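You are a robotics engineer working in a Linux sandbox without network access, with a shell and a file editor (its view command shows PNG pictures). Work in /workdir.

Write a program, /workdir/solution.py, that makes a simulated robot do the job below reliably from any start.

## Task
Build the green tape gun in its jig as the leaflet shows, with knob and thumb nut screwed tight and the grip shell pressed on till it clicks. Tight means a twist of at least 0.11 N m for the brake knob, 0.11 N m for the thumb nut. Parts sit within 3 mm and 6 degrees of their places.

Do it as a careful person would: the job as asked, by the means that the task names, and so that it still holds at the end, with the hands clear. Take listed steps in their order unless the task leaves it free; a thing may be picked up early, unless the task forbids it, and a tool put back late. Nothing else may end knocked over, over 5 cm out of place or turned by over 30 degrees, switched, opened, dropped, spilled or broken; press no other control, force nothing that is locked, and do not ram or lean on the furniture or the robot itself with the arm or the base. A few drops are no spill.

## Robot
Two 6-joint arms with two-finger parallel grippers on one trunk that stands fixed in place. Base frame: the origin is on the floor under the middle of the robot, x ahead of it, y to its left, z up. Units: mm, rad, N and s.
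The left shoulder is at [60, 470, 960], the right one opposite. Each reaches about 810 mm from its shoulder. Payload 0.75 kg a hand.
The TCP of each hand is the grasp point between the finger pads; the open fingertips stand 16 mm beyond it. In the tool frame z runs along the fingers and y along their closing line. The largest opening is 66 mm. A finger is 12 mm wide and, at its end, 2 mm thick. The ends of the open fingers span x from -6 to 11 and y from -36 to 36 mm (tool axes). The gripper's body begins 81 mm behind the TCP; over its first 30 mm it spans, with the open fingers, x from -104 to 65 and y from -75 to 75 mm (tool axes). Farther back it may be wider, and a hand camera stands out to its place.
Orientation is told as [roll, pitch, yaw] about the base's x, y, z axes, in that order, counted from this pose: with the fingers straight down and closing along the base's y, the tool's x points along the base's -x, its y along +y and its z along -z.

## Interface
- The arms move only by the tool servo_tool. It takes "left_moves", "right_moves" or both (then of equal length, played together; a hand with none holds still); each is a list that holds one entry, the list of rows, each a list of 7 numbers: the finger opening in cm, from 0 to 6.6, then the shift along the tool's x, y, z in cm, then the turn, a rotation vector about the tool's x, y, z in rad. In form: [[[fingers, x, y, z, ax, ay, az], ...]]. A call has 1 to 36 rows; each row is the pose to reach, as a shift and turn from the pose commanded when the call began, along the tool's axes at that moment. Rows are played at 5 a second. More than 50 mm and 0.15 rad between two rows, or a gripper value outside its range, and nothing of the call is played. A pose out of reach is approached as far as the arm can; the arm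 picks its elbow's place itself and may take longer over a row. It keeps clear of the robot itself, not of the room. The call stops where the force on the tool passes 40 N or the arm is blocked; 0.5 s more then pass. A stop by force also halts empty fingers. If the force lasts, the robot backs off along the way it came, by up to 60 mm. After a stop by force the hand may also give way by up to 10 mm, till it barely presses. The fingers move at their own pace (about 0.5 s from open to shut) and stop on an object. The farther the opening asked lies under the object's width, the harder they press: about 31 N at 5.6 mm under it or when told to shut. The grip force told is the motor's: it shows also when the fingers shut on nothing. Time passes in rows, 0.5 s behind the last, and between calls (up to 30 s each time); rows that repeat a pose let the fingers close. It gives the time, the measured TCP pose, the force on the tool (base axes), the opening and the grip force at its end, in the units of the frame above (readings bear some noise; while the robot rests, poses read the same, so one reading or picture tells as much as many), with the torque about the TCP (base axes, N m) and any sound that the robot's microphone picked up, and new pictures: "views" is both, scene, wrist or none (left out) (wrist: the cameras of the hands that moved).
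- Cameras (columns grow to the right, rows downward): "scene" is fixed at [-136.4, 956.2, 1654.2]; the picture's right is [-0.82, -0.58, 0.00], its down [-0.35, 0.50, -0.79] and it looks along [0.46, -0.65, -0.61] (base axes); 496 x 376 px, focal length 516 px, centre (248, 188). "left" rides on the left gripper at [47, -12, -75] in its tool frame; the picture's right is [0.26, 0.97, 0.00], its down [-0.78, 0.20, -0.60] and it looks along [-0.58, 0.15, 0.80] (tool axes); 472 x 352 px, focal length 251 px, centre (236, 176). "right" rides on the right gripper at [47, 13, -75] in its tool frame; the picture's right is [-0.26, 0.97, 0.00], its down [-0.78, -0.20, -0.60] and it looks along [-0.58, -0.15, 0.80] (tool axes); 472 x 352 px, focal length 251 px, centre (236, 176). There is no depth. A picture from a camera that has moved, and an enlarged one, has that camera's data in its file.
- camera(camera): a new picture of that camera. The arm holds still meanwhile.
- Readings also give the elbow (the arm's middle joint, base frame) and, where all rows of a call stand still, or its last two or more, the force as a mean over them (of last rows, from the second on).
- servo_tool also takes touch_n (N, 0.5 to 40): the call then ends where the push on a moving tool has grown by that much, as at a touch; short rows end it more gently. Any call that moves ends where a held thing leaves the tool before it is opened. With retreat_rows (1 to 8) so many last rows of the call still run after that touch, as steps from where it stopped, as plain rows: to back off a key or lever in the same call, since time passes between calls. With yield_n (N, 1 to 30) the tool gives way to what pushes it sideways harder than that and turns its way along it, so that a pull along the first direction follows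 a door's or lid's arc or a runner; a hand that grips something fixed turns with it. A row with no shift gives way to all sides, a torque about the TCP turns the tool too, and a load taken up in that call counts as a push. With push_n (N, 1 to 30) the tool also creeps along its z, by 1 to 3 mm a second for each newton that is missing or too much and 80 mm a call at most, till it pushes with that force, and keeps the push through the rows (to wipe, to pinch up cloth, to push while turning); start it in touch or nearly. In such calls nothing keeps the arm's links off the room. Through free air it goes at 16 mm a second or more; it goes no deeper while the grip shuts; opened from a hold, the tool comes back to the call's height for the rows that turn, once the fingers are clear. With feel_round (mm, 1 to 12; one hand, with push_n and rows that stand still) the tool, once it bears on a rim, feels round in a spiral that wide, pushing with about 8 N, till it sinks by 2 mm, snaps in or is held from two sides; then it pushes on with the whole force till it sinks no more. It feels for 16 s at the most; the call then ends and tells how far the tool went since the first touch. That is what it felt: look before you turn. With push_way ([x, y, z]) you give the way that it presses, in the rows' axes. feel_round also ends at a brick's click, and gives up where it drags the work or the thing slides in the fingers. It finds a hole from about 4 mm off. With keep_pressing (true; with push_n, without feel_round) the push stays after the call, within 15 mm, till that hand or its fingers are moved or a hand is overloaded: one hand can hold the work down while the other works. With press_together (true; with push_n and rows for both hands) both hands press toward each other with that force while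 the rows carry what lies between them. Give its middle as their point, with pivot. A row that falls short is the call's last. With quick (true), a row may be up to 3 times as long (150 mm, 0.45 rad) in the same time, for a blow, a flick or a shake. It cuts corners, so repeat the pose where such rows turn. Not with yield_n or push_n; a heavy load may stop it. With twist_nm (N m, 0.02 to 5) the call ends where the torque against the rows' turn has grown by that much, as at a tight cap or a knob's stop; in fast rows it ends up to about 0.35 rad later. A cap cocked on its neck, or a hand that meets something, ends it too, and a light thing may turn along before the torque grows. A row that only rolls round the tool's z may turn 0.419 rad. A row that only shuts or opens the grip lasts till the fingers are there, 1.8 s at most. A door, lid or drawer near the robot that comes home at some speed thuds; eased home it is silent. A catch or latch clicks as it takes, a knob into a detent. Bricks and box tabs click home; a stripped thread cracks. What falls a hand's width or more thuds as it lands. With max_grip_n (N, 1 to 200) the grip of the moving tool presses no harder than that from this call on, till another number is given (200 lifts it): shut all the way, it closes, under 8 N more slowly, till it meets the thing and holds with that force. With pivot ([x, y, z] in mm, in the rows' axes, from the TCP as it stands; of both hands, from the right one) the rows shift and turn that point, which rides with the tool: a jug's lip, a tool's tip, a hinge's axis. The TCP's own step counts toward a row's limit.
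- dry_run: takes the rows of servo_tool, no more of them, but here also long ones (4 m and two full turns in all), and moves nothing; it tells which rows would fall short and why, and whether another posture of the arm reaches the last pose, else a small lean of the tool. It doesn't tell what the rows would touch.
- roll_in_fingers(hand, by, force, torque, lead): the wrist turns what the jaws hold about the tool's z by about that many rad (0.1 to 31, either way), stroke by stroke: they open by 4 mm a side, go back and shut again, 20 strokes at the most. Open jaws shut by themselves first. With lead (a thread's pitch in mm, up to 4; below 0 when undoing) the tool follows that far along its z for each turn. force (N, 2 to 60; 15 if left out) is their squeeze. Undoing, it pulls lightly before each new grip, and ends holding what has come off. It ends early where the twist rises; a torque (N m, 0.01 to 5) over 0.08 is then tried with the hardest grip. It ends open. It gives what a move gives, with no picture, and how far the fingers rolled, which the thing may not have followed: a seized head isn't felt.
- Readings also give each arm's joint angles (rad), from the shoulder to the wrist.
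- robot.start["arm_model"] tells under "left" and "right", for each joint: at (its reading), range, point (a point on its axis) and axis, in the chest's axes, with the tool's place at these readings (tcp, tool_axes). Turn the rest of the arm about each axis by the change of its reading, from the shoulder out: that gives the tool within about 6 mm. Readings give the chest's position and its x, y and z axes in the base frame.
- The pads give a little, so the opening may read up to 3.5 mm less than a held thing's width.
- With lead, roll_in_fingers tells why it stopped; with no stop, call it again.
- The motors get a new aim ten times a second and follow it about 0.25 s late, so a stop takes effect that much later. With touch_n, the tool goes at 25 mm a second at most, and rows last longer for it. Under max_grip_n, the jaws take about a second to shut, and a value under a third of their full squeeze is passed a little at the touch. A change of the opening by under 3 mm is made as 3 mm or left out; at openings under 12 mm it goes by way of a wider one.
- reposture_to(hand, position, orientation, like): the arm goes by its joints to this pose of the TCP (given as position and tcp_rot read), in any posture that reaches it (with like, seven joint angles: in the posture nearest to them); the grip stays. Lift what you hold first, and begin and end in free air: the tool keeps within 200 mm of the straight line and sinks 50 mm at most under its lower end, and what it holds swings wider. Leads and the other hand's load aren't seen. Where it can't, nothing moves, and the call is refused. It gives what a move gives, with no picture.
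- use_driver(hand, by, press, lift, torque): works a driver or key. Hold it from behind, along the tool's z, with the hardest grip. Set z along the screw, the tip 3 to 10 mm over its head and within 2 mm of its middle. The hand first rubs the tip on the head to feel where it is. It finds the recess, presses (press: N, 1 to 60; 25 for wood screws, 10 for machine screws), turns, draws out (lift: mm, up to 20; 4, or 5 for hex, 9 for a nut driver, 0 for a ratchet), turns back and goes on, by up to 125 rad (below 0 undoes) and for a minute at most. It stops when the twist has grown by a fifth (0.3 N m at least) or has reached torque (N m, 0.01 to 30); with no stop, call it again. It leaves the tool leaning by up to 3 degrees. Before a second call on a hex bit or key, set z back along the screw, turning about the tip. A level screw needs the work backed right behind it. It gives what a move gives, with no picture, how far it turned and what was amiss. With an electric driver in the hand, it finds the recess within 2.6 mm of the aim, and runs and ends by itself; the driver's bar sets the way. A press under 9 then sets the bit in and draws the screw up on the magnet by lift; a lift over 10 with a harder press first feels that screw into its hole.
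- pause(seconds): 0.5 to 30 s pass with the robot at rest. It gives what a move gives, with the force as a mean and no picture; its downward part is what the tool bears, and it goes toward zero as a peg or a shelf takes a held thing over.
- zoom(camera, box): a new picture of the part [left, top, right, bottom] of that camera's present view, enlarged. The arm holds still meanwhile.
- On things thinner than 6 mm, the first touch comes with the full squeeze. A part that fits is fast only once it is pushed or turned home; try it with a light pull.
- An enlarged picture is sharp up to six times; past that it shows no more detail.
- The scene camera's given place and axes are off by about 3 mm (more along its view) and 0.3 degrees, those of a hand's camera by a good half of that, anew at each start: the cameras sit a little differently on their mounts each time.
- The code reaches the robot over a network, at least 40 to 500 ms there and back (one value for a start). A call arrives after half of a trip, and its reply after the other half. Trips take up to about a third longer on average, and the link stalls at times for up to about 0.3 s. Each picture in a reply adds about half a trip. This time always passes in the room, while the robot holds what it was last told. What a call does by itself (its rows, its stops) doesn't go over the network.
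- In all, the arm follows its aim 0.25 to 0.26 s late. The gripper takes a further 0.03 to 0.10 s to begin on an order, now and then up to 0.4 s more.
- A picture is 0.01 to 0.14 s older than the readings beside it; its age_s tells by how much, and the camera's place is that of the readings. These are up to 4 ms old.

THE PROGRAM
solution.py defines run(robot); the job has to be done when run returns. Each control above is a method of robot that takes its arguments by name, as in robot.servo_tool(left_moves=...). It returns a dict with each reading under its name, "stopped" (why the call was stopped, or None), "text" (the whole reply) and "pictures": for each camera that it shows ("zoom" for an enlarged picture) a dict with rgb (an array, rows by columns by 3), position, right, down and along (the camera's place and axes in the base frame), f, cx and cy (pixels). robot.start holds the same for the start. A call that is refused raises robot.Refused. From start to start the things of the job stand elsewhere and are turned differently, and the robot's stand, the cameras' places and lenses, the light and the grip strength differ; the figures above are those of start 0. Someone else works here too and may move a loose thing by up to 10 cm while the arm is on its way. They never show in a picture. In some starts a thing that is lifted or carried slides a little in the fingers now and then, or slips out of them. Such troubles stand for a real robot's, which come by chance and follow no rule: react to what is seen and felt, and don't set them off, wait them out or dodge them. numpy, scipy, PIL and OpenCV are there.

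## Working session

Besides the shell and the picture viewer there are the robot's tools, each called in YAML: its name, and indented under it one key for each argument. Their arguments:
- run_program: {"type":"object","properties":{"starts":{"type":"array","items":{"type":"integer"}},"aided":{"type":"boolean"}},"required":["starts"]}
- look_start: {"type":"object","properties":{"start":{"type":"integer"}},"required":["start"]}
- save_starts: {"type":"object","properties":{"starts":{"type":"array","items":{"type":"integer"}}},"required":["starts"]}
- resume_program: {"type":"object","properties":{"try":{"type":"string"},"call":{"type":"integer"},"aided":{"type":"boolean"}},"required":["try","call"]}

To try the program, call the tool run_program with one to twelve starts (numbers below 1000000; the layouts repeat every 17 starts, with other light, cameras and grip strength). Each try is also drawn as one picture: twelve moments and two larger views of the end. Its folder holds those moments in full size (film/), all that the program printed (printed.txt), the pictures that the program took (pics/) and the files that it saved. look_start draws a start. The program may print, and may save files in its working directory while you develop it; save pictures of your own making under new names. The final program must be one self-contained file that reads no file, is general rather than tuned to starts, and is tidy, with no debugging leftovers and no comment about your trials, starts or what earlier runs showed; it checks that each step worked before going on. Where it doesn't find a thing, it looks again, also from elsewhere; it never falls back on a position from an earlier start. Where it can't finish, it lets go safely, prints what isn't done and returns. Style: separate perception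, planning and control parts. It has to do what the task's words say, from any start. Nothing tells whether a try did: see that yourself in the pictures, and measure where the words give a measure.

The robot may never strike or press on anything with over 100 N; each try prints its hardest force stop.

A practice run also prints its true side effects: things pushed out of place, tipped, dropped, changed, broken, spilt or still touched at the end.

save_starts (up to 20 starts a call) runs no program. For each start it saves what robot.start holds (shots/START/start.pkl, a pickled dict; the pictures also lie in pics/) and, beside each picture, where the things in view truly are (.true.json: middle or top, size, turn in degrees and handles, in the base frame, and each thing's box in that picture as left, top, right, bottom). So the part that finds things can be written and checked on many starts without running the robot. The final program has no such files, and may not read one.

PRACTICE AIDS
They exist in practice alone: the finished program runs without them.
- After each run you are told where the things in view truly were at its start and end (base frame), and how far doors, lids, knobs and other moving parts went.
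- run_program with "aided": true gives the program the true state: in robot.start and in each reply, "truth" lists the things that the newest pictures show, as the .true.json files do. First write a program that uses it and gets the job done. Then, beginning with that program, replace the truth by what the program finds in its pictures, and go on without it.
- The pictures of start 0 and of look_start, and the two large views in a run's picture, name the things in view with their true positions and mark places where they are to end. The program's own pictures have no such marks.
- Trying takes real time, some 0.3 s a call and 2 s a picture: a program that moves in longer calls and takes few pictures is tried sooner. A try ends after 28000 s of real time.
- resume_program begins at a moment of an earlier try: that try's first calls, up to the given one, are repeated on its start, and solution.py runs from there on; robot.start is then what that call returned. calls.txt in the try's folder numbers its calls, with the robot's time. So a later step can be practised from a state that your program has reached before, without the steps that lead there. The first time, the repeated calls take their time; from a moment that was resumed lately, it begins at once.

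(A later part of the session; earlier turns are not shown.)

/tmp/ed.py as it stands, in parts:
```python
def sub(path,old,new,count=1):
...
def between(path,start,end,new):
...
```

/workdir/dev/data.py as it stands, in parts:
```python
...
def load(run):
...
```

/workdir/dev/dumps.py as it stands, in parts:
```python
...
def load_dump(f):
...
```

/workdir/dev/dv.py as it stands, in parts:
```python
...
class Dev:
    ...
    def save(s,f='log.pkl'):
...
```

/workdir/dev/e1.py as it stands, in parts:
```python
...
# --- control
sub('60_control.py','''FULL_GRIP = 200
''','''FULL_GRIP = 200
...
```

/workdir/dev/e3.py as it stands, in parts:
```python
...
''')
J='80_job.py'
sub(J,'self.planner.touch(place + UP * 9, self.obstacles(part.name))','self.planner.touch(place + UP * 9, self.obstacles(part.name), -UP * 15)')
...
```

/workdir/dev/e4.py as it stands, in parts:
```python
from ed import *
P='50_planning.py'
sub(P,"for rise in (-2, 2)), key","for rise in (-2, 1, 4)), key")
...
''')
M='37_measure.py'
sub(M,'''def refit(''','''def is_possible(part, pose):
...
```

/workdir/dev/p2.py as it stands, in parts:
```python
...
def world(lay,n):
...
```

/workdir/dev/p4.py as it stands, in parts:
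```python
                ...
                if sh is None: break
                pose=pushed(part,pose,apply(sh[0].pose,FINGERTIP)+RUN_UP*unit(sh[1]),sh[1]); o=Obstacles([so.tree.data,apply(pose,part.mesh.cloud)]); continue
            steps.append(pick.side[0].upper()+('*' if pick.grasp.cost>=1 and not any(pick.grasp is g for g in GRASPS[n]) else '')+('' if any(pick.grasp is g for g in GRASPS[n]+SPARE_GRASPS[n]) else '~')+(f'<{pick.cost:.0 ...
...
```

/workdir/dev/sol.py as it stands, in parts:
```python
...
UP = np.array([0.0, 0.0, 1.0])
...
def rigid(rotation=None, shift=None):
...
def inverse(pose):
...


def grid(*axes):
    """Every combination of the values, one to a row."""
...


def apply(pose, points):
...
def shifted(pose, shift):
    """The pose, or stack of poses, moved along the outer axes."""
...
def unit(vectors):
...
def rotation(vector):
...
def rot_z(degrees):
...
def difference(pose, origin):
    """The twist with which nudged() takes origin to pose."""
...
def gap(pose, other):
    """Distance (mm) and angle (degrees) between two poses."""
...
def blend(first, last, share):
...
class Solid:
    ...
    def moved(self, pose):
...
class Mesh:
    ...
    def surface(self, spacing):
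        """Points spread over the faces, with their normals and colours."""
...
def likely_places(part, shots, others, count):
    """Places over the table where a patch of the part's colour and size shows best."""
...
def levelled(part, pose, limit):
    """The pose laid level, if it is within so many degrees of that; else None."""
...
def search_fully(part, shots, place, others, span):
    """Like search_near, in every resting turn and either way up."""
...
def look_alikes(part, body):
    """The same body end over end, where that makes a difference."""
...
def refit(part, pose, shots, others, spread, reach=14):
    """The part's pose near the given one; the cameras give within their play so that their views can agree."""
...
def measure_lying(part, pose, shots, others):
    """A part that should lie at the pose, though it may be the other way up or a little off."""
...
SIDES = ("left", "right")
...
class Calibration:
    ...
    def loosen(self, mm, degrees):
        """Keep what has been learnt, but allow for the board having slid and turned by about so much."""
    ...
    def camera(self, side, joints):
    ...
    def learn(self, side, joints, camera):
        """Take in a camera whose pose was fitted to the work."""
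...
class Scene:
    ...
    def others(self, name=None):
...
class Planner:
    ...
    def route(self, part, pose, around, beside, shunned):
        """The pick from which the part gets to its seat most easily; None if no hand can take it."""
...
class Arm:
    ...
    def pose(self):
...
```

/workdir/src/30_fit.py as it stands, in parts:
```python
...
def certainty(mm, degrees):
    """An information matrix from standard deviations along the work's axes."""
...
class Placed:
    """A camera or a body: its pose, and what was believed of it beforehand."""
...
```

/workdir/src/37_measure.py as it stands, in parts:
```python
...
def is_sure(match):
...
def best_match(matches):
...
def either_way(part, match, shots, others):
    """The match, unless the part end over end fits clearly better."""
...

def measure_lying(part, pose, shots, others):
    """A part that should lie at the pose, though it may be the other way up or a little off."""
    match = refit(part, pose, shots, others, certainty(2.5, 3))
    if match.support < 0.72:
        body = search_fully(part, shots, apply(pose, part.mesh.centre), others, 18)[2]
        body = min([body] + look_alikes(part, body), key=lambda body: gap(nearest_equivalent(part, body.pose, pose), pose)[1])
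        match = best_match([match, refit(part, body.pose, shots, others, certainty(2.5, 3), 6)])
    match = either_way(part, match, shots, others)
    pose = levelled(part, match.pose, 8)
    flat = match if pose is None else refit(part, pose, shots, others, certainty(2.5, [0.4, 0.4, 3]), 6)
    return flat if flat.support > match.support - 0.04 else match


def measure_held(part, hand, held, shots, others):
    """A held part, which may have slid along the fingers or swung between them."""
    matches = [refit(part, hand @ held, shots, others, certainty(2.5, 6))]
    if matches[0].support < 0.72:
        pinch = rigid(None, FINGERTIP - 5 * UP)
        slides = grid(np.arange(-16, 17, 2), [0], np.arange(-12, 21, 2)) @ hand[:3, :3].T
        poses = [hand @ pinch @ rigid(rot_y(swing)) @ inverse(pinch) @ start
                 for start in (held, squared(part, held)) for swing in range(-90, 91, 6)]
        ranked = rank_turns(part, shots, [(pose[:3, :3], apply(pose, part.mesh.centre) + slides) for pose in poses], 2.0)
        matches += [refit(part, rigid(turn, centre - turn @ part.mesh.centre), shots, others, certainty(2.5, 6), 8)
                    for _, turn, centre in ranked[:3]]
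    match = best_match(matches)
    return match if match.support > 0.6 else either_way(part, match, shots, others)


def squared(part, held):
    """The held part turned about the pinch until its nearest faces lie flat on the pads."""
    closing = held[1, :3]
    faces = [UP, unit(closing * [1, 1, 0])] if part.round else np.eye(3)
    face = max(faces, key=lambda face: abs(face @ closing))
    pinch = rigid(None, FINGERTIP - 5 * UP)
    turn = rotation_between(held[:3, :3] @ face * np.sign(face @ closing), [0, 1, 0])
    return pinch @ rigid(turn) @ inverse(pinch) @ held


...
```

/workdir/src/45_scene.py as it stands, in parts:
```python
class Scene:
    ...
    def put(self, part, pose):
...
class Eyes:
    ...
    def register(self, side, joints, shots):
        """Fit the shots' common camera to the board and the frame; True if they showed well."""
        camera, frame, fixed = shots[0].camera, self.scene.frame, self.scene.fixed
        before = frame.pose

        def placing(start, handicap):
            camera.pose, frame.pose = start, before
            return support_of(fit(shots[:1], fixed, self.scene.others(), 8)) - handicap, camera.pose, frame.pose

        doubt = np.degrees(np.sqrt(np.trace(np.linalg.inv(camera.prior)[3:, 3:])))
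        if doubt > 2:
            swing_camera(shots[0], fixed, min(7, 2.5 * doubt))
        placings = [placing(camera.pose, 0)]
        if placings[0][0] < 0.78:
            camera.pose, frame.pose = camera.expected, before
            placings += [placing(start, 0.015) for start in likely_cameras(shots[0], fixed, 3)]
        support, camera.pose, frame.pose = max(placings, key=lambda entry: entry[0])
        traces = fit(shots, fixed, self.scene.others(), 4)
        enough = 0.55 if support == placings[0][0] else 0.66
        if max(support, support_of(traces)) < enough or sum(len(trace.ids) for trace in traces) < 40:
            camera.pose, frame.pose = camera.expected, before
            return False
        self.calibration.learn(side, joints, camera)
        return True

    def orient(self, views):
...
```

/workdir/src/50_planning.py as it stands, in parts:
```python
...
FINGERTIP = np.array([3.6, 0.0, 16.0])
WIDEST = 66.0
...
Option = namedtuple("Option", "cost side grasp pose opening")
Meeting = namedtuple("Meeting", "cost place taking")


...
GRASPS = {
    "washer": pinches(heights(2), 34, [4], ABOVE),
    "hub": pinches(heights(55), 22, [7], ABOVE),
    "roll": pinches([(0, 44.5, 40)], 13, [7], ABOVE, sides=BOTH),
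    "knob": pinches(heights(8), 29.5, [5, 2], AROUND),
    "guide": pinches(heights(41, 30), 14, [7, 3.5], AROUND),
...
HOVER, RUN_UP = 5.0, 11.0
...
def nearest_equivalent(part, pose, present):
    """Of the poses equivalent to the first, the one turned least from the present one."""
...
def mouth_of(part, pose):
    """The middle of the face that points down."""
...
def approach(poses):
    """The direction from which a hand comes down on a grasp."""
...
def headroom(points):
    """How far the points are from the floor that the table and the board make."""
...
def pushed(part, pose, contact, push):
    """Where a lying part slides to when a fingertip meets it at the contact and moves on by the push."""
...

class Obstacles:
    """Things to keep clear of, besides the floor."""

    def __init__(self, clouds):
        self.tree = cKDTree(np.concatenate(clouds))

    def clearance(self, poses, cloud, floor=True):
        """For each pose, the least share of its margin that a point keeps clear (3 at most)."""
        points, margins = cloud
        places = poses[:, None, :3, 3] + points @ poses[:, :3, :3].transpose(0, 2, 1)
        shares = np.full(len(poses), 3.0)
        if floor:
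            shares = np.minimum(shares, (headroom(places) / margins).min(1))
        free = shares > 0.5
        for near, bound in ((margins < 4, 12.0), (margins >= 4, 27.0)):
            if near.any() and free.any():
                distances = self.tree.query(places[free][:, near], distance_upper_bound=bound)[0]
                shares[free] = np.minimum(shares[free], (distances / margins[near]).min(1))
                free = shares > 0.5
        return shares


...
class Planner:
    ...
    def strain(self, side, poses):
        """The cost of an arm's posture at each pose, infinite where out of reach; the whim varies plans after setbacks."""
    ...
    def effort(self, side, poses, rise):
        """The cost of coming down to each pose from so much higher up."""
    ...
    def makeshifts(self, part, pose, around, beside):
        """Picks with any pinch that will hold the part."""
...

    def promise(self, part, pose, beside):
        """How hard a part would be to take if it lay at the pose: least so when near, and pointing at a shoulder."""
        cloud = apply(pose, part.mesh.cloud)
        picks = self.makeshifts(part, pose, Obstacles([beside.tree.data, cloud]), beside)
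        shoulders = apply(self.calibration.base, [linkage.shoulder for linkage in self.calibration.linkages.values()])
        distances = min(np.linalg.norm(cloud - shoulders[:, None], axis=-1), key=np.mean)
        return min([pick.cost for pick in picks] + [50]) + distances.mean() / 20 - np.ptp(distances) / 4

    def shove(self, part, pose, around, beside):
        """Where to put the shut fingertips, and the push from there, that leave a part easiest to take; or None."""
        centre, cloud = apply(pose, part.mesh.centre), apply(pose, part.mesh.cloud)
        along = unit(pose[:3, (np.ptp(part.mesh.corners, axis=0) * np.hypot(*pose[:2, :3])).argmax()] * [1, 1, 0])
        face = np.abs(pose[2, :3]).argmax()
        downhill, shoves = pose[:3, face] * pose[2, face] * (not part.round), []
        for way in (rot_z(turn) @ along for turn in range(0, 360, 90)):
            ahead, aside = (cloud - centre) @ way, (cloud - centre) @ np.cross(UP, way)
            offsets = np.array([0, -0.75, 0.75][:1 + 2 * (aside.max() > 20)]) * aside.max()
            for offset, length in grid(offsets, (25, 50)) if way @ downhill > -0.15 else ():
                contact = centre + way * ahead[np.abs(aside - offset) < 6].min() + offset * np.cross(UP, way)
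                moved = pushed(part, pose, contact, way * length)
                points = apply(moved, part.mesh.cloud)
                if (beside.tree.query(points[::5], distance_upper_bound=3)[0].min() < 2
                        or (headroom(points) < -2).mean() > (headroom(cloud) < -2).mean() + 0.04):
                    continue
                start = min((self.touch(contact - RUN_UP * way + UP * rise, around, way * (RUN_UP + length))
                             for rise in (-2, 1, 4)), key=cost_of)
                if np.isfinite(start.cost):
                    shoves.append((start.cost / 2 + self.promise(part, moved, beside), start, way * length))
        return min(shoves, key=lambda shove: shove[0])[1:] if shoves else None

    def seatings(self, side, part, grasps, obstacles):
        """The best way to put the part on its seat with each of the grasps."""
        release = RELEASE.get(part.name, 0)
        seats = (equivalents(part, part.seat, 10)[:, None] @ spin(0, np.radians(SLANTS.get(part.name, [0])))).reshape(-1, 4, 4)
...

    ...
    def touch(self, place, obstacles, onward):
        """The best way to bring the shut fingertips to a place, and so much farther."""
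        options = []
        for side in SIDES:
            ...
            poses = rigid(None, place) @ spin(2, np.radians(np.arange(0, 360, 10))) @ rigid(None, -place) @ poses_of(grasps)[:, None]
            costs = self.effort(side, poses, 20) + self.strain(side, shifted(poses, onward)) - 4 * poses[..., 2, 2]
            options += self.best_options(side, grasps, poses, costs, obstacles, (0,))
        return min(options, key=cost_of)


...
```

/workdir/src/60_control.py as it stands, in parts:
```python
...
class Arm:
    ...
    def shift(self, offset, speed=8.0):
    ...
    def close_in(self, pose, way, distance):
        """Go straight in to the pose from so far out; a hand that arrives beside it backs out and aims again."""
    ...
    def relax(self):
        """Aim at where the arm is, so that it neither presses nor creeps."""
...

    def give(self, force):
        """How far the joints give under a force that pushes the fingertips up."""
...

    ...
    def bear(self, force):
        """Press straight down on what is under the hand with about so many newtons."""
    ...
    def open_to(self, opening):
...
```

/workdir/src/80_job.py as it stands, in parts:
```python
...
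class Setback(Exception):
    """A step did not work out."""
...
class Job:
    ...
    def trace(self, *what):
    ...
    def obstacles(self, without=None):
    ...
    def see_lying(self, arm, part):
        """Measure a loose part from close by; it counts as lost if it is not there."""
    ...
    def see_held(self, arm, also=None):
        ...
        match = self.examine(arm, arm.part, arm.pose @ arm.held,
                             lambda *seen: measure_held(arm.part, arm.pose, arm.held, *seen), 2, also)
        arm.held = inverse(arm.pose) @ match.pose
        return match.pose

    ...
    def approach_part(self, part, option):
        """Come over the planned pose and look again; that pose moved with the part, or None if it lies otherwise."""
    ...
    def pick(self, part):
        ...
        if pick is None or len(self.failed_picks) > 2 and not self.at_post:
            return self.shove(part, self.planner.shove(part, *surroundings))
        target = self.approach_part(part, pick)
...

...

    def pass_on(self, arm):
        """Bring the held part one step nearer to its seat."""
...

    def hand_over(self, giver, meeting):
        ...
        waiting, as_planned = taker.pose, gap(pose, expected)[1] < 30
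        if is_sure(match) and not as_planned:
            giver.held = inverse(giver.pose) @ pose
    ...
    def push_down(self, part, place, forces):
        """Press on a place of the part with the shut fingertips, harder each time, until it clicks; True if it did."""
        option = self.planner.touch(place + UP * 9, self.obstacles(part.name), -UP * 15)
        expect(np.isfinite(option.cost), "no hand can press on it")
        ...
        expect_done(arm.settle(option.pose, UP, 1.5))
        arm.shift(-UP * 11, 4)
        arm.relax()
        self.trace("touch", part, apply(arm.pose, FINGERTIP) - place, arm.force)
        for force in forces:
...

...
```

View /tmp/m.png

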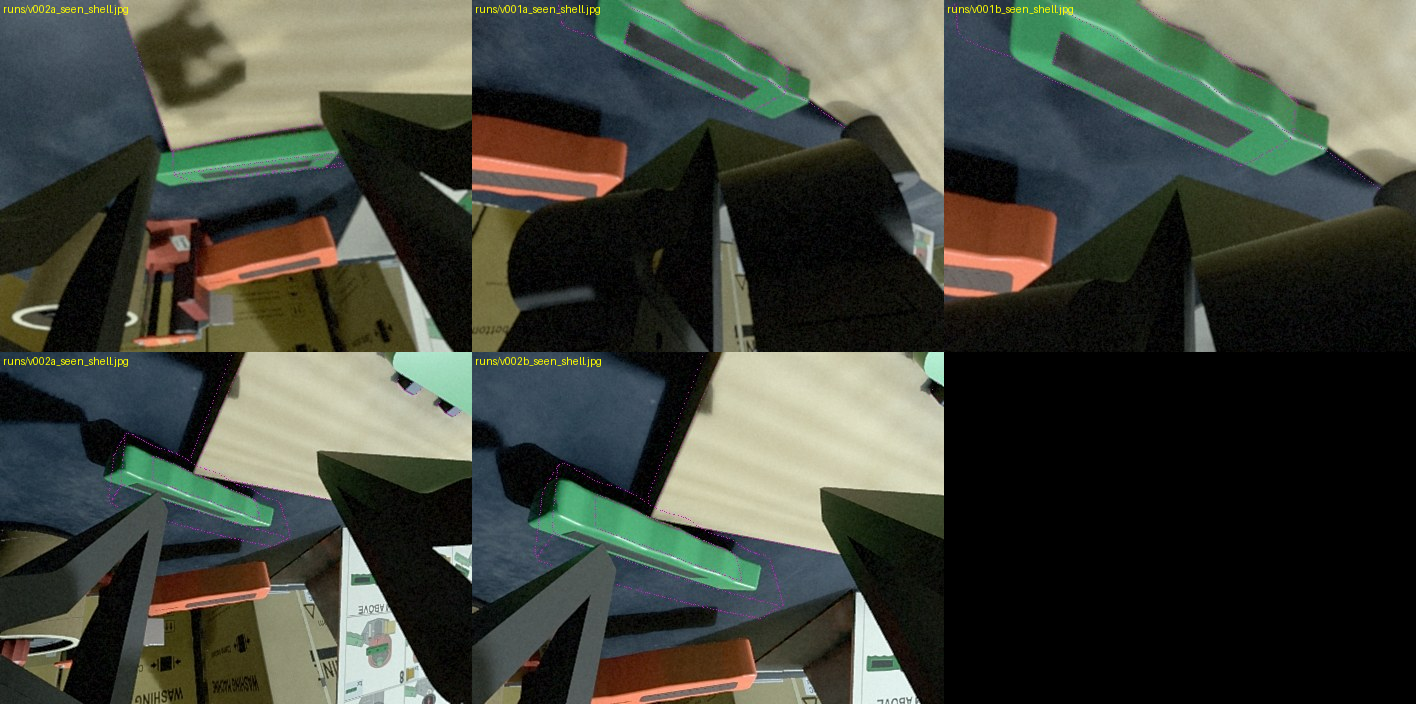

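```bash
cd /workdir; cat src/35_search.py | sed -n 95,300p; cat dev/q3.py dev/dumps.py; grep "found shell" runs/025*/trace.txt
```

```text
            best = (scores[i, j], rigid(rot_z(yaw), [xs[i + half], ys[j + half], 0]))
    return best[1] if best[0] * step ** 2 > 0.3 * BOARD[0] * BOARD[1] else None


def edge_evidence(shot, mesh, turn, centres, blur=1.6):
    """Length of matching edges (mm) for the turned mesh with its centre at each place."""
    view = inverse(shot.camera.pose)
    centres, turn = apply(view, centres), view[:3, :3] @ turn
    middle = centres.mean(0)
    facing = mesh.edges_facing(mesh.centre - middle @ turn)
    ids = thinned(facing, 100)
    points = (mesh.points[ids] - mesh.centre) @ turn.T
    normals = shot.edge_normals(points + middle, mesh.tangents[ids] @ turn.T)[1]
    values = shot.sweep(shot.edge_field(blur), points, centres)
    return values.reshape(len(centres), -1) @ np.float32(normals).ravel() * len(facing) * mesh.spacing / len(ids)


def colour_evidence(shot, part, turn, centres):
    """Area of matching colour, over the part's radius so that it weighs like edges do."""
    view = inverse(shot.camera.pose)
    centres, turn = apply(view, centres), view[:3, :3] @ turn
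    shares = -part.patch_normals @ (unit(centres.mean(0)) @ turn)
    facing = np.flatnonzero(shares > 0.1)
    if not len(facing):
        return np.zeros(len(centres))
    ids = thinned(facing, 60)
    odds = shot.sweep(shot.colour_odds(part.colour), (part.patches[ids] - part.mesh.centre) @ turn.T, centres)
    return odds @ shares[ids] * part.patch_area * len(facing) / len(ids) / part.mesh.radius


def resting_turns(part):
    """Rotations in which a part may lie: on any face, level or propped up."""
    if part.round:
        ups = [rot_y(-tilt)[:, 2] for tilt in np.arange(0, 91 if len(part.twins) > 1 else 181, 15)]
    else:
        broad = np.eye(3)[np.ptp(part.mesh.corners, axis=0).argmin()]
        ups = [rotation_between(UP, broad) @ rot_z(turn) @ rot_y(tilt) @ UP
               for tilt, step in ((16, 60), (31, 45)) for turn in range(0, 360, step)]
        for up in np.r_[np.eye(3), -np.eye(3)]:
            if not any(np.allclose(twin[:3, :3] @ up, other) for twin in part.twins for other in ups):
                ups.append(up)
    step = min(30.0, np.degrees(12.0 / part.mesh.radius))
    return [rot_z(yaw) @ rotation_between(up, UP) for up in ups
            for yaw in ([0] if part.round and abs(up[2]) > 0.99 else np.arange(0, 360, step))]


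def best_views(shots, point, count):
    """Near shots that see the point, from directions as different as can be."""
    left = [s for s in shots if s.inside(s.pixels(point), 8) and apply(inverse(s.camera.pose), point)[2] > 40]
    chosen = []
    while left and len(chosen) < count:
        def worth(shot):
            sight = shot.camera.pose[:3, 3] - point
            apart = min([angle_between(sight, s.camera.pose[:3, 3] - point) for s in chosen] + [25])
            around = shot.inside(shot.pixels(point + level(circle(25, sides=8), 0))).mean()
            return (5 + apart) * around ** 2 * np.sqrt(shot.f) / np.linalg.norm(sight)
        chosen.append(max(left, key=worth))
        left.remove(chosen[-1])
    return chosen


def likely_places(part, shots, others, count):
    """Places over the table where a patch of the part's colour and size shows best."""
    explained = np.zeros((len(PLAN_X), len(PLAN_Y)), np.uint8)
    alike = [COLOUR_NAMES.index(name) for group in ALIKE if part.colour in group for name in group]
    for other in others:
        faces = np.isin(other.mesh.colours, alike) | (other.name == "leaflet")
        for corners in plan_cells(apply(other.pose, other.mesh.corners))[other.mesh.triangles[faces]]:
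            cv2.fillConvexPoly(explained, corners, 1)
    explained = cv2.dilate(explained, disc(3)) > 0
    images = [np.maximum(shot.colour_odds(part.colour), -0.5) for shot in shots]
    width = np.sort(np.ptp(part.mesh.corners, axis=0))[1] / PLAN_STEP
    levels = np.arange(TABLE_TOP + 7, part.height + 10, max(10.0, part.height / 4))
    layers = []
    for z in levels:
        odds = plan_vote(shots, images, z)
        around = cv2.GaussianBlur(np.maximum(odds, 0), (0, 0), 1.2 * part.mesh.radius / PLAN_STEP)
        layers.append(cv2.GaussianBlur(np.where(explained, np.minimum(odds, -0.2), odds), (0, 0), width / 3) - 1.3 * around)
    odds, places = np.max(layers, 0), []
    odds[PLAN_X > 230] = odds[:, np.abs(PLAN_Y) > 530] = -1
    while len(places) < count and odds.max() > -0.05:
        i, j = np.unravel_index(odds.argmax(), odds.shape)
        places.append(np.array([PLAN_X[i], PLAN_Y[j], levels[np.argmax([layer[i, j] for layer in layers])]]))
        cv2.circle(odds, (int(j), int(i)), int((part.mesh.radius + 10) / PLAN_STEP), -1.0, -1)
    return places


def appraise(part, body, shots, others):
    """How much speaks for the part being there, and the share of its edges that are found."""
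    traces = [Trace(shot, body, others, 3, 150) for shot in shots]
    total = 0.0
    for shot, trace in zip(shots, traces):
        if not len(trace.ids):
            continue
        scale = np.linalg.norm(shot.relative(body)[:3, 3]) / shot.f
        low, high = trace.pixels.min(0) - 6 / scale, trace.pixels.max(0) + 6 / scale
        pixels = grid(*np.linspace(low, high, 26).T)
        _, owner, colour = cast(shot, shot.rays(pixels), [body] + shot.blockers + list(others))
        odds = shot.sample(shot.colour_odds(part.colour), pixels)
        own = (owner == 0) & (colour == COLOUR_NAMES.index(part.colour))
        beside = (owner != 0) & (colour != COLOUR_NAMES.index(part.colour))
        matching = odds[own].sum() - 0.4 * np.maximum(odds[beside], 0).sum()
        total += matching * np.prod(high - low) / len(pixels) * scale ** 2 / part.mesh.radius
        total += 3 * (trace.support - 0.55).sum() * trace.spacing * scale
    return total, support_of(traces)


def levelled(part, pose, limit):
    """The pose laid level, if it is within so many degrees of that; else None."""
    face = np.abs(pose[2, :3]).argmax()
    lying = part.round and face != 2
    up = pose[:3, :3] @ (pose[2, :3] * [1, 1, 0] if lying else np.eye(3)[face] * pose[2, face])
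    turn = rotation_between(up, UP) @ pose[:3, :3]
    return rigid(turn, apply(pose, part.mesh.centre) - turn @ part.mesh.centre) if angle_between(up, UP) < limit else None


def settle_on(part, body, shots, others, reach=6):
    """Fit a loose part; of two poses that match alike, the level one is kept."""
    fit(shots, [body], others, reach, 150)
    results = [(*appraise(part, body, shots, others), body)]
    pose = levelled(part, body.pose, 20)
    if pose is not None:
        flat = Placed(pose, certainty(4, [0.2, 0.2, 10]), part.mesh, part.name)
        fit(shots, [flat], others, 4, 150)
        score, support = appraise(part, flat, shots, others)
        results.append((score + 0.03 * abs(score), support, flat))
    score, support, body = max(results, key=lambda result: result[0])
    return score + 0.04 * abs(score) * body.pose[2, 2] * (len(part.twins) == 1), support, body


def rank_turns(part, shots, trials, blur):
    """For each (turn, centres), the best centre; sorted by evidence, level poses favoured."""
    ranked = []
    for turn, centres in trials:
        scores = sum(colour_evidence(shot, part, turn, centres) + blur * edge_evidence(shot, part.mesh, turn, centres, blur)
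                     for shot in shots)
        ranked.append((scores.max() + 0.1 * abs(scores.max()) * is_level(turn), turn, centres[scores.argmax()]))
    return sorted(ranked, key=lambda entry: -entry[0])


def is_level(turn):
    return np.abs(turn[2]).max() > 0.99


def search_near(part, shots, place, others, span, turns):
    """The best pose for a part lying within span of the place: (score, support, body)."""
    mesh = part.mesh
    steps = np.linspace(-span, span, 2 * int(span / max(4.5, mesh.radius / 10)) + 1)
    floor = grid(place[0] + steps, place[1] + steps, [TABLE_TOP, 0])
    ranked = rank_turns(part, shots[:3], [(turn, floor - UP * ((mesh.corners - mesh.centre) @ turn[2]).min())
                                          for turn in turns], 3.0)
    cube = grid(*[np.linspace(-1, 1, 5)] * 3) * [5, 5, 8]
    ranked = rank_turns(part, shots, [(turn, centre + cube) for _, turn, centre in ranked[:4 + len(turns) // 12]], 1.6)
    bodies = [Placed(rigid(turn, centre - turn @ mesh.centre), certainty(5, 10), mesh, part.name)
              for _, turn, centre in ranked[:2]]
    return max((settle_on(part, body, shots, others) for body in bodies), key=lambda entry: entry[0])


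def search_fully(part, shots, place, others, span):
    """Like search_near, in every resting turn and either way up."""
    results = [search_near(part, shots, place, others, span, resting_turns(part))]
    centre = apply(results[0][2].pose, part.mesh.centre)
    if not is_level(results[0][2].pose[:3, :3]):
        results.append(search_near(part, shots, centre, others, 14, [t for t in resting_turns(part) if is_level(t)]))
    best = max(results, key=lambda entry: entry[0])
    results += [settle_on(part, body, shots, others, 4) for body in look_alikes(part, best[2])]
    return max(results, key=lambda entry: entry[0])


def look_alikes(part, body):
    """The same body end over end, where that makes a difference."""
    middle = rigid(None, part.mesh.centre)
    turns = [] if len(part.twins) > 1 else [rot_x(180)] if part.round else [rot_x(180), rot_y(180), rot_z(180)]
    return [Placed(body.pose @ middle @ rigid(turn) @ inverse(middle), certainty(3, 8), part.mesh, part.name)
            for turn in turns]


def find_part(part, shots, others):
    """Look for a part all over the table; None if nothing matches well."""
    level_turns = [turn for turn in resting_turns(part) if is_level(turn)]
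    span, glances = 8 + 0.3 * part.mesh.radius, []
    for place in likely_places(part, shots, others, 3 if part.mesh.radius > 45 else 6):
        views = best_views(shots, place, 4)
        if views:
            score, _, body = search_near(part, views, place, others, span, level_turns)
            glances.append((score / (len(views) + 0.7), place, views))
    glances.sort(key=lambda entry: -entry[0])
    results = []
    for glance, place, views in glances[:2]:
        if not results or glance > 0.6 * results[0][0]:
            score, support, body = search_fully(part, views, place, others, span)
            results.append((score / (len(views) + 0.7), support, body))
    _, support, body = max(results, key=lambda entry: entry[0], default=(0, 0, None))
    return body if support > 0.5 else None


def fit_mount(mount, views):
    """Fit a camera's place on its hand to the fingers in (picture, opening) pairs."""
    pairs = [(Shot(picture, mount), Placed(np.eye(4), None, Mesh(finger_solids(opening)))) for picture, opening in views]
    shifts = grid(*[np.arange(-6, 6.1, 1.0)] * 3)
    scores = sum(edge_evidence(shot, body.mesh, np.eye(3), body.mesh.centre - shifts) for shot, body in pairs)
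    mount.pose = shifted(mount.pose, shifts[scores.argmax()])
    for reach in (5, 3):
        adjust([Trace(shot, body, [], reach) for shot, body in pairs], np.geomspace(reach / 2, 0.8, 5))


from dumps import *
import glob,sys
for f in sorted(sum([glob.glob(f'/workdir/runs/{p}/v*.pkl') for p in sys.argv[1:]],[])):
    d=pickle.load(open(f,'rb'))
    if d['what']!='seen' or d['truth'] is None: continue
    part=PARTS[d['name']]
    if np.linalg.norm((d['pose']-part.seat)[:2,3])<8: continue
    d,part,S,shots=load_dump(f)
    m=measure_lying(part,d['pose'],shots,S.others(part.name)); t=d['truth']
    print(f[14:-4],part.name,len(shots),'old',apply(d['pose'],part.mesh.centre)-t[0],round(angle_between(d['pose'][:3,2],UP)),'new',apply(m.pose,part.mesh.centre)-t[0],round(angle_between(m.pose[:3,2],UP)),'true',t[1],f'{m.support:.2f}',flush=True)
from data import *
def load_dump(f):
    d=pickle.load(open(f,'rb')); part=PARTS[d['name']]; S=Scene(); S.frame.pose=d['others']['frame']; S.frame.expected=np.eye(4)
    for n,p in d['others'].items():
        if n in PARTS: S.put(PARTS[n],p)
    shots=[]
    for e in d['shots']:
        if not e['enlarged']: cam=Placed(e['camera'])
        s=Shot(e,cam); s.enlarged=e['enlarged']; s.wood=e['wood']; s.free=np.unpackbits(e['free'])[:s.width*s.height].reshape(s.height,s.width)
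        s.blockers=[Placed(p,None,hand_mesh(min(a,b) if len(shots)>0 and not(len(shots)==1 and s.enlarged) else max(a,b)),'hand') for p,a,b in e['blockers']]
        shots.append(s)
    return d,part,S,shots
def by_camera(shots):
    out=[]
    for s in shots:
        if s.enlarged: out[-1].append(s)
        else: out.append([s])
    return out
runs/025_start22/trace.txt:[28 48s] found shell [ 143.1 -291.8    2.5]
runs/025_start35/trace.txt:[28 47s] found shell [ 138.4 -310.3    2. ]
runs/025_start39/trace.txt:[28 52s] found shell [ 143.6 -292.1    1.8]
runs/025_start48/trace.txt:[28 56s] found shell [ 145.3 -338.     0.9]
```

```bash
cd /workdir/dev; cat > r1.py <<'E'
from dumps import *
np.set_printoptions(precision=1,suppress=True,linewidth=200)
import sys
def true_pose(part,t,down=(1,0,0)):
    c,tilt,yaw=t
    R=rotation(np.cross(UP,rot_z(yaw)[:,1]*np.sign(rot_z(yaw)[0,1]))*np.radians(tilt))@rot_z(yaw)
    return rigid(R,np.array(c)-R@part.mesh.centre)
for f in ('025_start22/v001','025_start35/v002','025_start48/v002'):
    d,part,S,shots=load_dump(f'/workdir/runs/{f}.pkl'); o=S.others(part.name); tp=true_pose(part,d['truth'])
    print(f,d['truth'])
    for name,p in [('found',d['pose']),('true',tp)]+[('alike',b.pose) for b in look_alikes(part,Placed(tp))]:
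        m=refit(part,p,shots,o,certainty(2.5,3)); print('  ',name,apply(m.pose,part.mesh.centre),m.pose[:3,0]*10,m.pose[:3,2]*10,f'{m.support:.2f} {m.score:.1f}')
    for name,p in [('true',tp)]+[('alike',b.pose) for b in look_alikes(part,Placed(tp))]:
        m=measure_lying(part,p,shots,o); print('   measure',name,apply(m.pose,part.mesh.centre),m.pose[:3,0]*10,m.pose[:3,2]*10,f'{m.support:.2f} {m.score:.1f}')
E
OMP_NUM_THREADS=1 python3 r1.py; sed -n 1,347p ../src/30_fit.py | grep -n "def \|class "
```

```text
025_start22/v001 ([141, -292, 3], 26, -84)
   found [ 144.  -307.3   -1.2] [-1.2  9.9  0.8] [ 4.4 -0.2  9. ] 0.67 7.1
   true [ 141.2 -292.3    1.7] [ 1.  -9.9 -0.5] [4.7 0.  8.8] 0.81 11.6
   alike [ 141.7 -292.2    0.8] [ 1.2 -9.9 -0.6] [-4.5  0.  -8.9] 0.61 4.4
   alike [ 141.2 -292.2    1.2] [-1.2  9.9  0.6] [-4.6 -0.  -8.9] 0.63 4.6
   alike [ 141.2 -292.2    1.7] [-1.   9.9  0.5] [4.5 0.  8.9] 0.64 6.7
   measure true [ 141.2 -292.3    1.7] [ 1.  -9.9 -0.5] [4.7 0.  8.8] 0.81 11.6
   measure alike [ 141.2 -292.3    1.6] [ 1.  -9.9 -0.5] [4.7 0.  8.8] 0.81 11.6
   measure alike [ 141.2 -292.3    1.6] [ 1.  -9.9 -0.5] [4.7 0.  8.8] 0.81 11.6
   measure alike [ 141.2 -292.3    1.6] [ 1.  -9.9 -0.5] [4.7 0.  8.8] 0.81 11.6
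025_start35/v002 ([140, -307, 3], 28, 95)
   found [ 116.7 -288.5   18.4] [-2.3  9.6  1.8] [ 5.  -0.4  8.7] 0.73 5.1
   true [ 136.6 -307.7    1.3] [-0.9 10.   0.4] [4.6 0.  8.9] 0.81 8.6
   alike [ 136.3 -307.2    1.4] [-0.8 10.   0.3] [-4.5 -0.1 -8.9] 0.80 6.5
   alike [ 136.5 -307.5    1.4] [ 1.1 -9.9 -0.5] [-4.6 -0.  -8.9] 0.80 6.3
   alike [ 136.1 -307.3    1.5] [  0.8 -10.   -0.4] [4.6 0.  8.9] 0.75 7.1
   measure true [ 136.6 -307.7    1.3] [-0.9 10.   0.4] [4.6 0.  8.9] 0.81 8.6
   measure alike [ 136.3 -307.8    1.6] [-0.9  9.9  0.5] [4.7 0.  8.8] 0.82 8.6
   measure alike [ 136.3 -308.1    1.6] [-1.   9.9  0.6] [ 4.7 -0.   8.8] 0.81 8.5
   measure alike [ 136.2 -307.9    1.6] [-0.9  9.9  0.5] [ 4.7 -0.   8.8] 0.82 8.6
025_start48/v002 ([147, -339, 1], 31, -107)
   found [ 131.2 -336.5   18.9] [-2.8 -9.6 -0. ] [-9.6  2.8 -0.1] 0.56 1.7
   true [ 147.9 -339.4    1. ] [-2.8 -9.6 -0. ] [ 4.8 -1.5  8.6] 0.82 9.1
   alike [ 146.6 -339.1    2.2] [-2.8 -9.6 -0.1] [-4.9  1.5 -8.6] 0.78 7.1
   alike [ 147.6 -339.5    1.1] [2.8 9.6 0. ] [-4.8  1.4 -8.6] 0.80 7.6
   alike [ 147.2 -339.2    1.7] [ 3.   9.5 -0. ] [ 4.9 -1.5  8.6] 0.79 8.3
   measure true [ 147.9 -339.4    1. ] [-2.8 -9.6 -0. ] [ 4.8 -1.5  8.6] 0.82 9.1
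   measure alike [ 147.9 -339.4    1. ] [-2.8 -9.6 -0. ] [ 4.9 -1.5  8.6] 0.81 9.1
   measure alike [ 147.9 -339.4    1. ] [-2.8 -9.6 -0. ] [ 4.8 -1.5  8.6] 0.81 9.1
   measure alike [ 147.9 -339.4    1. ] [-2.8 -9.6 -0. ] [ 4.9 -1.5  8.6] 0.81 9.1
6:def certainty(mm, degrees):
30:def colour_tables():
46:class Placed:
49:    def __init__(self, pose, prior=None, mesh=None, name=""):
59:class Shot:
62:    def __init__(self, picture, camera):
74:    def cover(self, solids):
83:    def project(self, points):
87:    def pixels(self, points):
91:    def rays(self, pixels):
95:    def inside(self, pixels, margin=3):
100:    def edge_field(self, blur):
110:    def wood_tint(self, where=True):
116:    def tints(self):
121:    def colour_odds(self, colour):
129:    def sweep(self, image, points, centres):
135:    def edge_normals(self, points, tangents):
141:    def relative(self, body):
144:    def sample(self, image, pixels, border=cv2.BORDER_CONSTANT):
150:def cast(shot, rays, bodies):
181:def visible_edges(shot, body, others, spacing=5.0, limit=450):
200:class Trace:
205:    def __init__(self, shot, body, others, reach, limit=450):
232:    def equations(self, blur):
248:def adjust(traces, blurs):
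276:def fit(shots, bodies, others=(), reach=10.0, limit=450):
288:def edges_in_view(shot, bodies, limit):
298:def swing_camera(shot, bodies, degrees):
317:def likely_cameras(shot, bodies, count):
328:    def scores(some, blur):
344:def support_of(traces):
```

```bash
cd /workdir; ls shots/pics | head -8; python3 - <<'E'
import pickle,numpy as np
from PIL import Image,ImageDraw
ims=[]
for s in (1,5,14,4,7,0):
    st=pickle.load(open(f'shots/{s}/start.pkl','rb')); p=st['pictures']['scene']; im=Image.fromarray(np.array(p['rgb'])); d=ImageDraw.Draw(im)
    b={0:(505,100),5:(505,50),14:(555,50)}.get(s,(555,-50))
    def px(P):
        v=np.array(P,float)-p['position']; z=v@p['along']; return (p['cx']+p['f']*(v@p['right'])/z,p['cy']+p['f']*(v@p['down'])/z)
    q=[px((b[0]+x,b[1]+y,740)) for x,y in ((60,-350),(180,-350),(180,-520),(60,-520),(60,-350))]
    d.line(q,fill=(255,255,0)); d.text((5,5),str(s)); ims.append(im)
W=Image.new('RGB',(496*3,376*2))
for i,im in enumerate(ims): W.paste(im,(496*(i%3),376*(i//3)))
W.save('/tmp/m.png')
E
```

```text
ls: cannot access 'shots/pics': No such file or directory
```

View /tmp/m.png

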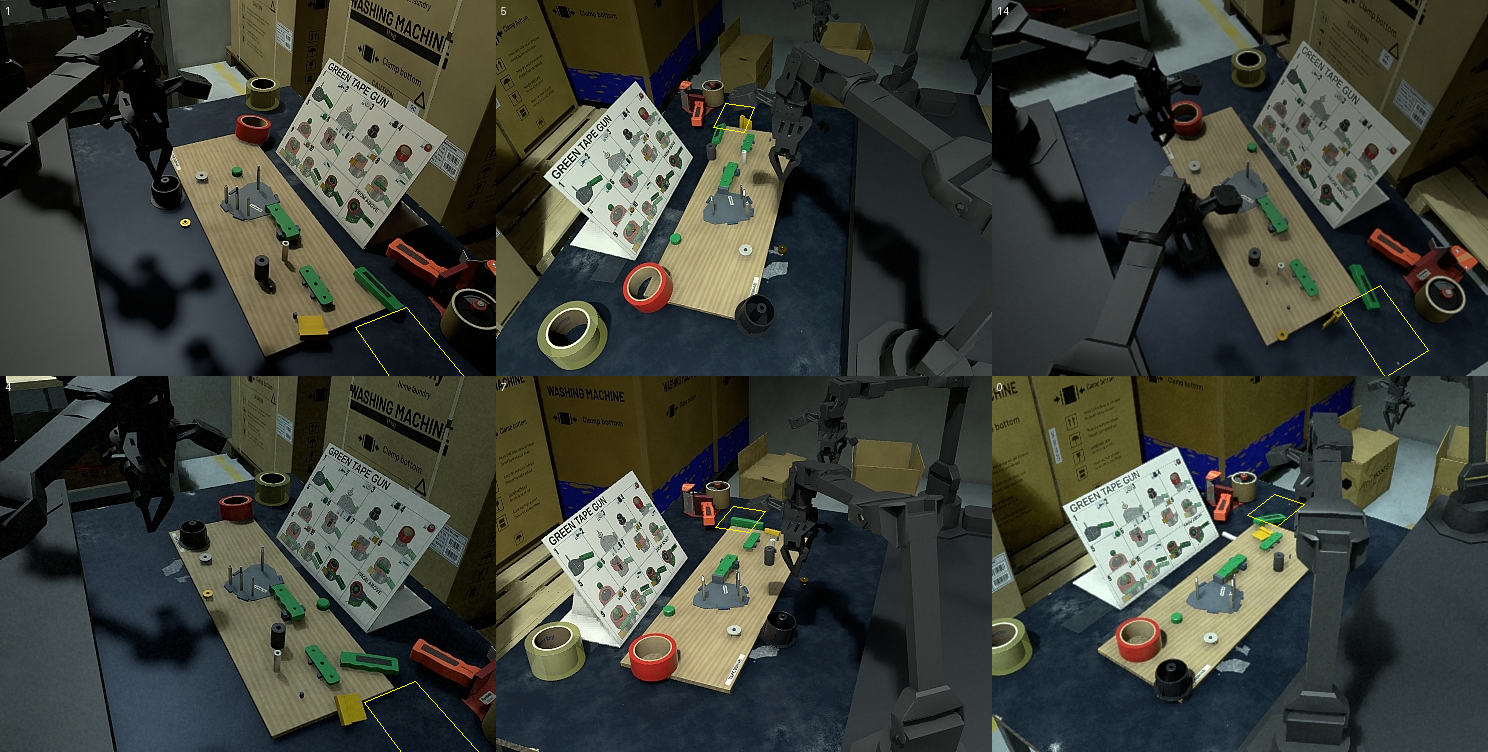

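```bash
cd /workdir/dev; python3 - <<'E'
from ed import *
sub('50_planning.py','''Meeting = namedtuple("Meeting", "cost place taking")''','''Meeting = namedtuple("Meeting", "cost place taking")
Nudge = namedtuple("Nudge", "start legs result presses")''')
sub('50_planning.py','''class Obstacles:''','''def shoves(part, pose):
    """Pushes against the sides of a lying part, though never uphill."""
    centre, cloud = apply(pose, part.mesh.centre), apply(pose, part.mesh.cloud)
    along = unit(pose[:3, (np.ptp(part.mesh.corners, axis=0) * np.hypot(*pose[:2, :3])).argmax()] * [1, 1, 0])
    face = np.abs(pose[2, :3]).argmax()
    downhill = pose[:3, face] * pose[2, face] * (not part.round)
    for way in (rot_z(turn) @ along for turn in range(0, 360, 90)):
        ahead, aside = (cloud - centre) @ way, (cloud - centre) @ np.cross(UP, way)
        offsets = np.array([0, -0.75, 0.75][:1 + 2 * (aside.max() > 20)]) * aside.max()
        for offset, length in grid(offsets, (25, 50)) if way @ downhill > -0.15 else ():
            contact = centre + way * ahead[np.abs(aside - offset) < 6].min() + offset * np.cross(UP, way)
            yield Nudge(contact - RUN_UP * way, [way * (RUN_UP + length)], pushed(part, pose, contact, way * length), False)


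def drags(part, pose):
    """Pulls on the top of a low, level part: along the board if need be, and then towards the robot."""
    if part.height < 20 and abs(pose[2, 2]) > 0.99:
        for along, back in grid((0, 50, -50, 100, -100, 150, -150), (35, 70)):
            legs = [np.array([0, along, 0])] * bool(along) + [np.array([-back, 0, 0])]
            yield Nudge(mouth_of(part, pose) + UP * (part.height + 6), legs, shifted(pose, sum(legs)), True)


class Obstacles:''')
between('50_planning.py','    def promise(self','    def seatings(self','''    def promise(self, part, pose, beside):
        """How hard a part would be to take if it lay at the pose: least so when near, and pointing at a shoulder."""
        cloud = apply(pose, part.mesh.cloud)
        around = Obstacles([beside.tree.data, cloud])
        picks = [pick for side in SIDES for pick in self.picks(side, part, GRASPS[part.name], pose, around, beside)]
        cost = min(map(cost_of, picks))
        if cost > 12:
            cost = min([cost, 50] + [10 + pick.cost for pick in self.makeshifts(part, pose, around, beside)])
        shoulders = apply(self.calibration.base, [linkage.shoulder for linkage in self.calibration.linkages.values()])
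        distances = min(np.linalg.norm(cloud - shoulders[:, None], axis=-1), key=np.mean)
        return cost + distances.mean() / 10 - np.ptp(distances) / 10

    def nudge(self, part, pose, around, beside):
        """The shove or drag with the shut fingertips that leaves a part easiest to take, or None."""
        cloud, plans = part.mesh.cloud[::5], []
        upper = cloud[apply(pose, cloud)[:, 2] > apply(pose, part.mesh.centre)[2]]
        room = min(headroom(apply(pose, upper)).min() - 2, 5)
        for nudge in itertools.chain(shoves(part, pose), drags(part, pose)):
            stops = [pose, shifted(pose, nudge.legs[0]) if nudge.presses else nudge.result, nudge.result]
            way = [blend(*ends, share) for ends in zip(stops, stops[1:]) for share in (0.25, 0.5, 0.75, 1)]
            if any(beside.tree.query(apply(place, cloud), distance_upper_bound=3)[0].min() < 2
                   or headroom(apply(place, upper)).min() < room for place in way):
                continue
            start = min((self.touch(nudge.start + UP * rise, around, np.cumsum(nudge.legs, 0))
                         for rise in ([0] if nudge.presses else [-2, 1, 4])), key=cost_of)
            if np.isfinite(start.cost):
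                length = np.linalg.norm(nudge.legs, axis=1).sum()
                plans.append((start.cost / 2 + length / 50 + self.promise(part, nudge.result, beside), nudge._replace(start=start)))
        return min(plans, key=lambda plan: plan[0], default=(0, None))[1]

''')
sub('50_planning.py','''        """The best way to bring the shut fingertips to a place, and so much farther."""''','''        """The best way to bring the shut fingertips to a place, and from there to the offsets."""''')
sub('50_planning.py','''            costs = self.effort(side, poses, 20) + self.strain(side, shifted(poses, onward)) - 4 * poses[..., 2, 2]
''','''            costs = np.mean([self.strain(side, shifted(poses, offset)) for offset in onward], 0)
            costs += self.effort(side, poses, 20) - 4 * poses[..., 2, 2]
''')
sub('80_job.py','self.obstacles(part.name), -UP * 15)','self.obstacles(part.name), [-UP * 15])')
sub('80_job.py','return self.shove(part, self.planner.shove(part, *surroundings))','return self.nudge(part, self.planner.nudge(part, *surroundings))')
between('80_job.py','    def shove(self','    def pass_on(self','''    def nudge(self, part, plan):
        """Slide a part that cannot be taken as it lies along the table."""
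        self.failed_picks = []
        if plan is None:
            del self.scene.bodies[part.name]
            raise Setback("no hand can take it as it seems to lie")
        arm, result = self.arms[plan.start.side], plan.result @ inverse(self.scene.bodies[part.name].pose)
        target = self.approach_part(part, plan.start)
        if target is None:
            return
        stopped = arm.close_in(target, approach(target), 14)
        if plan.presses and not stopped:
            arm.touch_down(8)
            arm.bear(4)
        if not (stopped or any(arm.shift(leg, 5) for leg in plan.legs)):
            self.scene.put(part, result @ self.scene.bodies[part.name].pose)
        self.trace("nudged", part, plan.legs, plan.presses, apply(arm.pose, FINGERTIP), arm.force)
        arm.relax()
        arm.shift(8 * (UP if plan.presses else -unit(plan.legs[0])))
        arm.shift(40 * approach(target))
        arm.open_to(WIDEST)
        self.see_lying(arm, part)

''')
sub('80_job.py','''        arm.shift(-UP * 11, 4)
        arm.relax()
''','''        arm.touch_down(11)
''')
sub('60_control.py','''    def give(self, force):''','''    def touch_down(self, distance):
        """Sink gently by the distance, or onto what is there."""
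        self.shift(-UP * distance, 4)
        self.relax()

    def give(self, force):''')
between('37_measure.py','def measure_lying','def measure_held','''def measure_lying(part, pose, shots, others):
    """A part that should lie at the pose, though it may be the other way up or have been moved."""
    match = either_way(part, refit(part, pose, shots, others, certainty(2.5, 3)), shots, others)
    centre = apply(pose, part.mesh.centre)
    if match.support < 0.72:
        match = best_match([match, match_near(part, pose, centre, shots, others)])
    if match.support < 0.72 or np.linalg.norm(apply(match.pose, part.mesh.centre) - centre) > 10:
        for place in likely_places(part, shots, others, 2):
            if 15 < np.linalg.norm((place - centre)[:2]) < 130:
                rival = match_near(part, pose, place, shots, others)
                match = rival if rival.support > 0.66 and rival.score > max(1.25 * match.score, 0) else match
    pose = levelled(part, match.pose, 8)
    flat = match if pose is None else refit(part, pose, shots, others, certainty(2.5, [0.4, 0.4, 3]), 6)
    return flat if flat.support > match.support - 0.04 else match


def match_near(part, pose, place, shots, others):
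    """The best match round a place; where the part's ends look alike, it is taken to be turned as in the pose."""
    body = search_fully(part, shots, place, others, 18)[2]
    body = min([body] + look_alikes(part, body), key=lambda body: gap(nearest_equivalent(part, body.pose, pose), pose)[1])
    return either_way(part, refit(part, body.pose, shots, others, certainty(2.5, 3), 6), shots, others)


''')
sub('37_measure.py','''    match = best_match(matches)
    return match if match.support > 0.6 else either_way(part, match, shots, others)


def squared''','''    match = best_match(matches)
    if match.support < 0.6:
        match = either_way(part, match, shots, others)
    return match if is_pinched(part, inverse(hand) @ match.pose, width) else match._replace(support=0.0, score=-np.inf)


def is_pinched(part, held, width):
    """Whether both pads would be near the part's surface."""
    pads = [FINGERTIP + grid([0], [side * width / 2], [0, -6, -12, -18]) for side in (1, -1)]
    return all(cKDTree(apply(held, part.mesh.cloud)).query(pad)[0].min() < 7 for pad in pads)


def squared''')
sub('37_measure.py','def measure_held(part, hand, held, shots, others):','def measure_held(part, hand, held, width, shots, others):')
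sub('80_job.py','''measure_held(arm.part, arm.pose, arm.held, *seen), 2, also)
        arm.held = inverse(arm.pose) @ match.pose
        return match.pose''','''measure_held(arm.part, arm.pose, arm.held, arm.width, *seen), 2, also)
        if is_sure(match) or match.support > 0.4 and np.less(gap(match.pose, arm.pose @ arm.held), (8, 15)).all():
            arm.held = inverse(arm.pose) @ match.pose
        return arm.pose @ arm.held''')
sub('80_job.py','''        if is_sure(match) and not as_planned:''','''        if is_sure(match) and not as_planned and is_pinched(part, inverse(giver.pose) @ pose, giver.width):''')
sub('45_scene.py','''        self.calibration.learn(side, joints, camera)
        return True
''','''        surprise = difference(camera.pose, camera.expected)
        if surprise @ camera.prior @ surprise > 80 and support > 0.72:
            self.calibration.loosen(3, 0.7)
        self.calibration.learn(side, joints, camera)
        return True
''')
E
sed -i 's/sh=Pl.shove(part,pose,o,so); steps.append(f.SHOVE{sh and sh\[1\].round()}.)/sh=Pl.nudge(part,pose,o,so); steps.append(f"{sh and (\\"DRAG\\" if sh.presses else \\"SHOVE\\")}{sh and np.round(sh.legs)[:,:2].tolist()}")/; s/pose=pushed(part,pose,apply(sh\[0\].pose,FINGERTIP)+RUN_UP\*unit(sh\[1\]),sh\[1\]);/pose=sh.result;/' p4.py; grep -n "nudge\|sh.result" p4.py; cd ..; python3 build.py; cd dev; export OMP_NUM_THREADS=1; (python3 p4.py 0,1,2,3,4,5,6 shell,cheek > /tmp/a.txt 2>&1 &  python3 p4.py 7,9,10,12,14,15,16 shell,cheek > /tmp/b.txt 2>&1; wait); cat /tmp/a.txt /tmp/b.txt
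```

```text
12:                sh=Pl.nudge(part,pose,o,so); steps.append(f"{sh and (\"DRAG\" if sh.presses else \"SHOVE\")}{sh and np.round(sh.legs)[:,:2].tolist()}")
14:                pose=sh.result; o=Obstacles([so.tree.data,apply(pose,part.mesh.cloud)]); continue
  File "/workdir/dev/p4.py", line 12
    sh=Pl.nudge(part,pose,o,so); steps.append(f"{sh and (\"DRAG\" if sh.presses else \"SHOVE\")}{sh and np.round(sh.legs)[:,:2].tolist()}")
                                                          ^
SyntaxError: unexpected character after line continuation character
  File "/workdir/dev/p4.py", line 12
    sh=Pl.nudge(part,pose,o,so); steps.append(f"{sh and (\"DRAG\" if sh.presses else \"SHOVE\")}{sh and np.round(sh.legs)[:,:2].tolist()}")
                                                          ^
SyntaxError: unexpected character after line continuation character
```

```bash
cd /workdir/dev; sed -i "s/\\\\\"DRAG\\\\\"/'DRAG'/; s/\\\\\"SHOVE\\\\\"/'SHOVE'/" p4.py; export OMP_NUM_THREADS=1; (python3 p4.py 0,1,2,3,4,5,6 shell,cheek > /tmp/a.txt 2>&1 &  python3 p4.py 7,9,10,12,14,15,16 shell,cheek > /tmp/b.txt 2>&1; wait); cat /tmp/a.txt /tmp/b.txt
cat > q4.py <<'E'
from p2 import *
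np.set_printoptions(precision=0,suppress=True,linewidth=200)
part=PARTS['shell']
for lay,c,yaw in ((1,(154,-309,-7),88),(5,(155,-292,-7),-93),(14,(156,-337,-7),80),(1,(160,-200,-7),90),(14,(160,-100,-7),90)):
    Pl,pose,o,so,board=world(lay,'shell'); R=rot_z(yaw); pose=rigid(R,np.array(c)-R@part.mesh.centre)
    for k in range(4):
        t=time.process_time(); o=Obstacles([so.tree.data,apply(pose,part.mesh.cloud)]); pick=Pl.route(part,pose,o,so,lambda p:0)
        if pick is not None: print(lay,'pick',round(pick.cost,1),apply(pose,part.mesh.centre)); break
        n=Pl.nudge(part,pose,o,so); print(lay,n and (n.presses,np.array(n.legs)[:,:2].round().tolist(),round(n.start.cost,1)),round(time.process_time()-t))
        if n is None: break
        pose=n.result
E
python3 q4.py
```

```text
0 she:Rs0.5(4) che:Rhs1.4(11)
1 she:SHOVE[[60.0, 11.0]]R~s0.6(18) che:Rhs0.8(7)
2 she:Rs0.5(2) che:Rhs1.1(5)
3 she:Rs0.5(3) che:R*hs1.1(9)
4 she:RdRs0.6(12) che:Rhs0.8(7)
5 she:SHOVE[[61.0, 8.0]]Rs0.7(13) che:Rhs1.3(10)
6 she:Rs0.5(1) che:Rhs0.8(6)
7 she:R*hdRs0.7(18) che:Rhs0.8(8)
9 she:Rs0.6(2) che:Rhs0.8(8)
10 she:Rs<11>0.3(1) che:Rhs1.0(8)
12 she:Rs0.5(2) che:Rhs0.8(7)
14 she:SHOVE[[60.0, -13.0]]R~d<14>Rs0.4(11) che:Rhs1.0(8)
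15 she:Rs0.6(2) che:Rhs0.8(8)
16 she:Rs0.6(4) che:Rhs0.8(8)
1 (True, [[0, -150], [-70, 0]], np.float64(5.8)) 13
1 pick 3.0 [  84. -459.   -7.]
5 (True, [[0, -150], [-70, 0]], np.float64(5.6)) 14
5 pick 1.6 [  85. -442.   -7.]
14 pick 10.2 [ 156. -337.   -7.]
1 (False, [[0.0, 36.0]], np.float64(6.0)) 3
1 (False, [[0.0, 36.0]], np.float64(6.2)) 4
1 (False, [[0.0, 36.0]], np.float64(6.3)) 4
1 (False, [[0.0, 36.0]], np.float64(6.5)) 4
14 None 0
```

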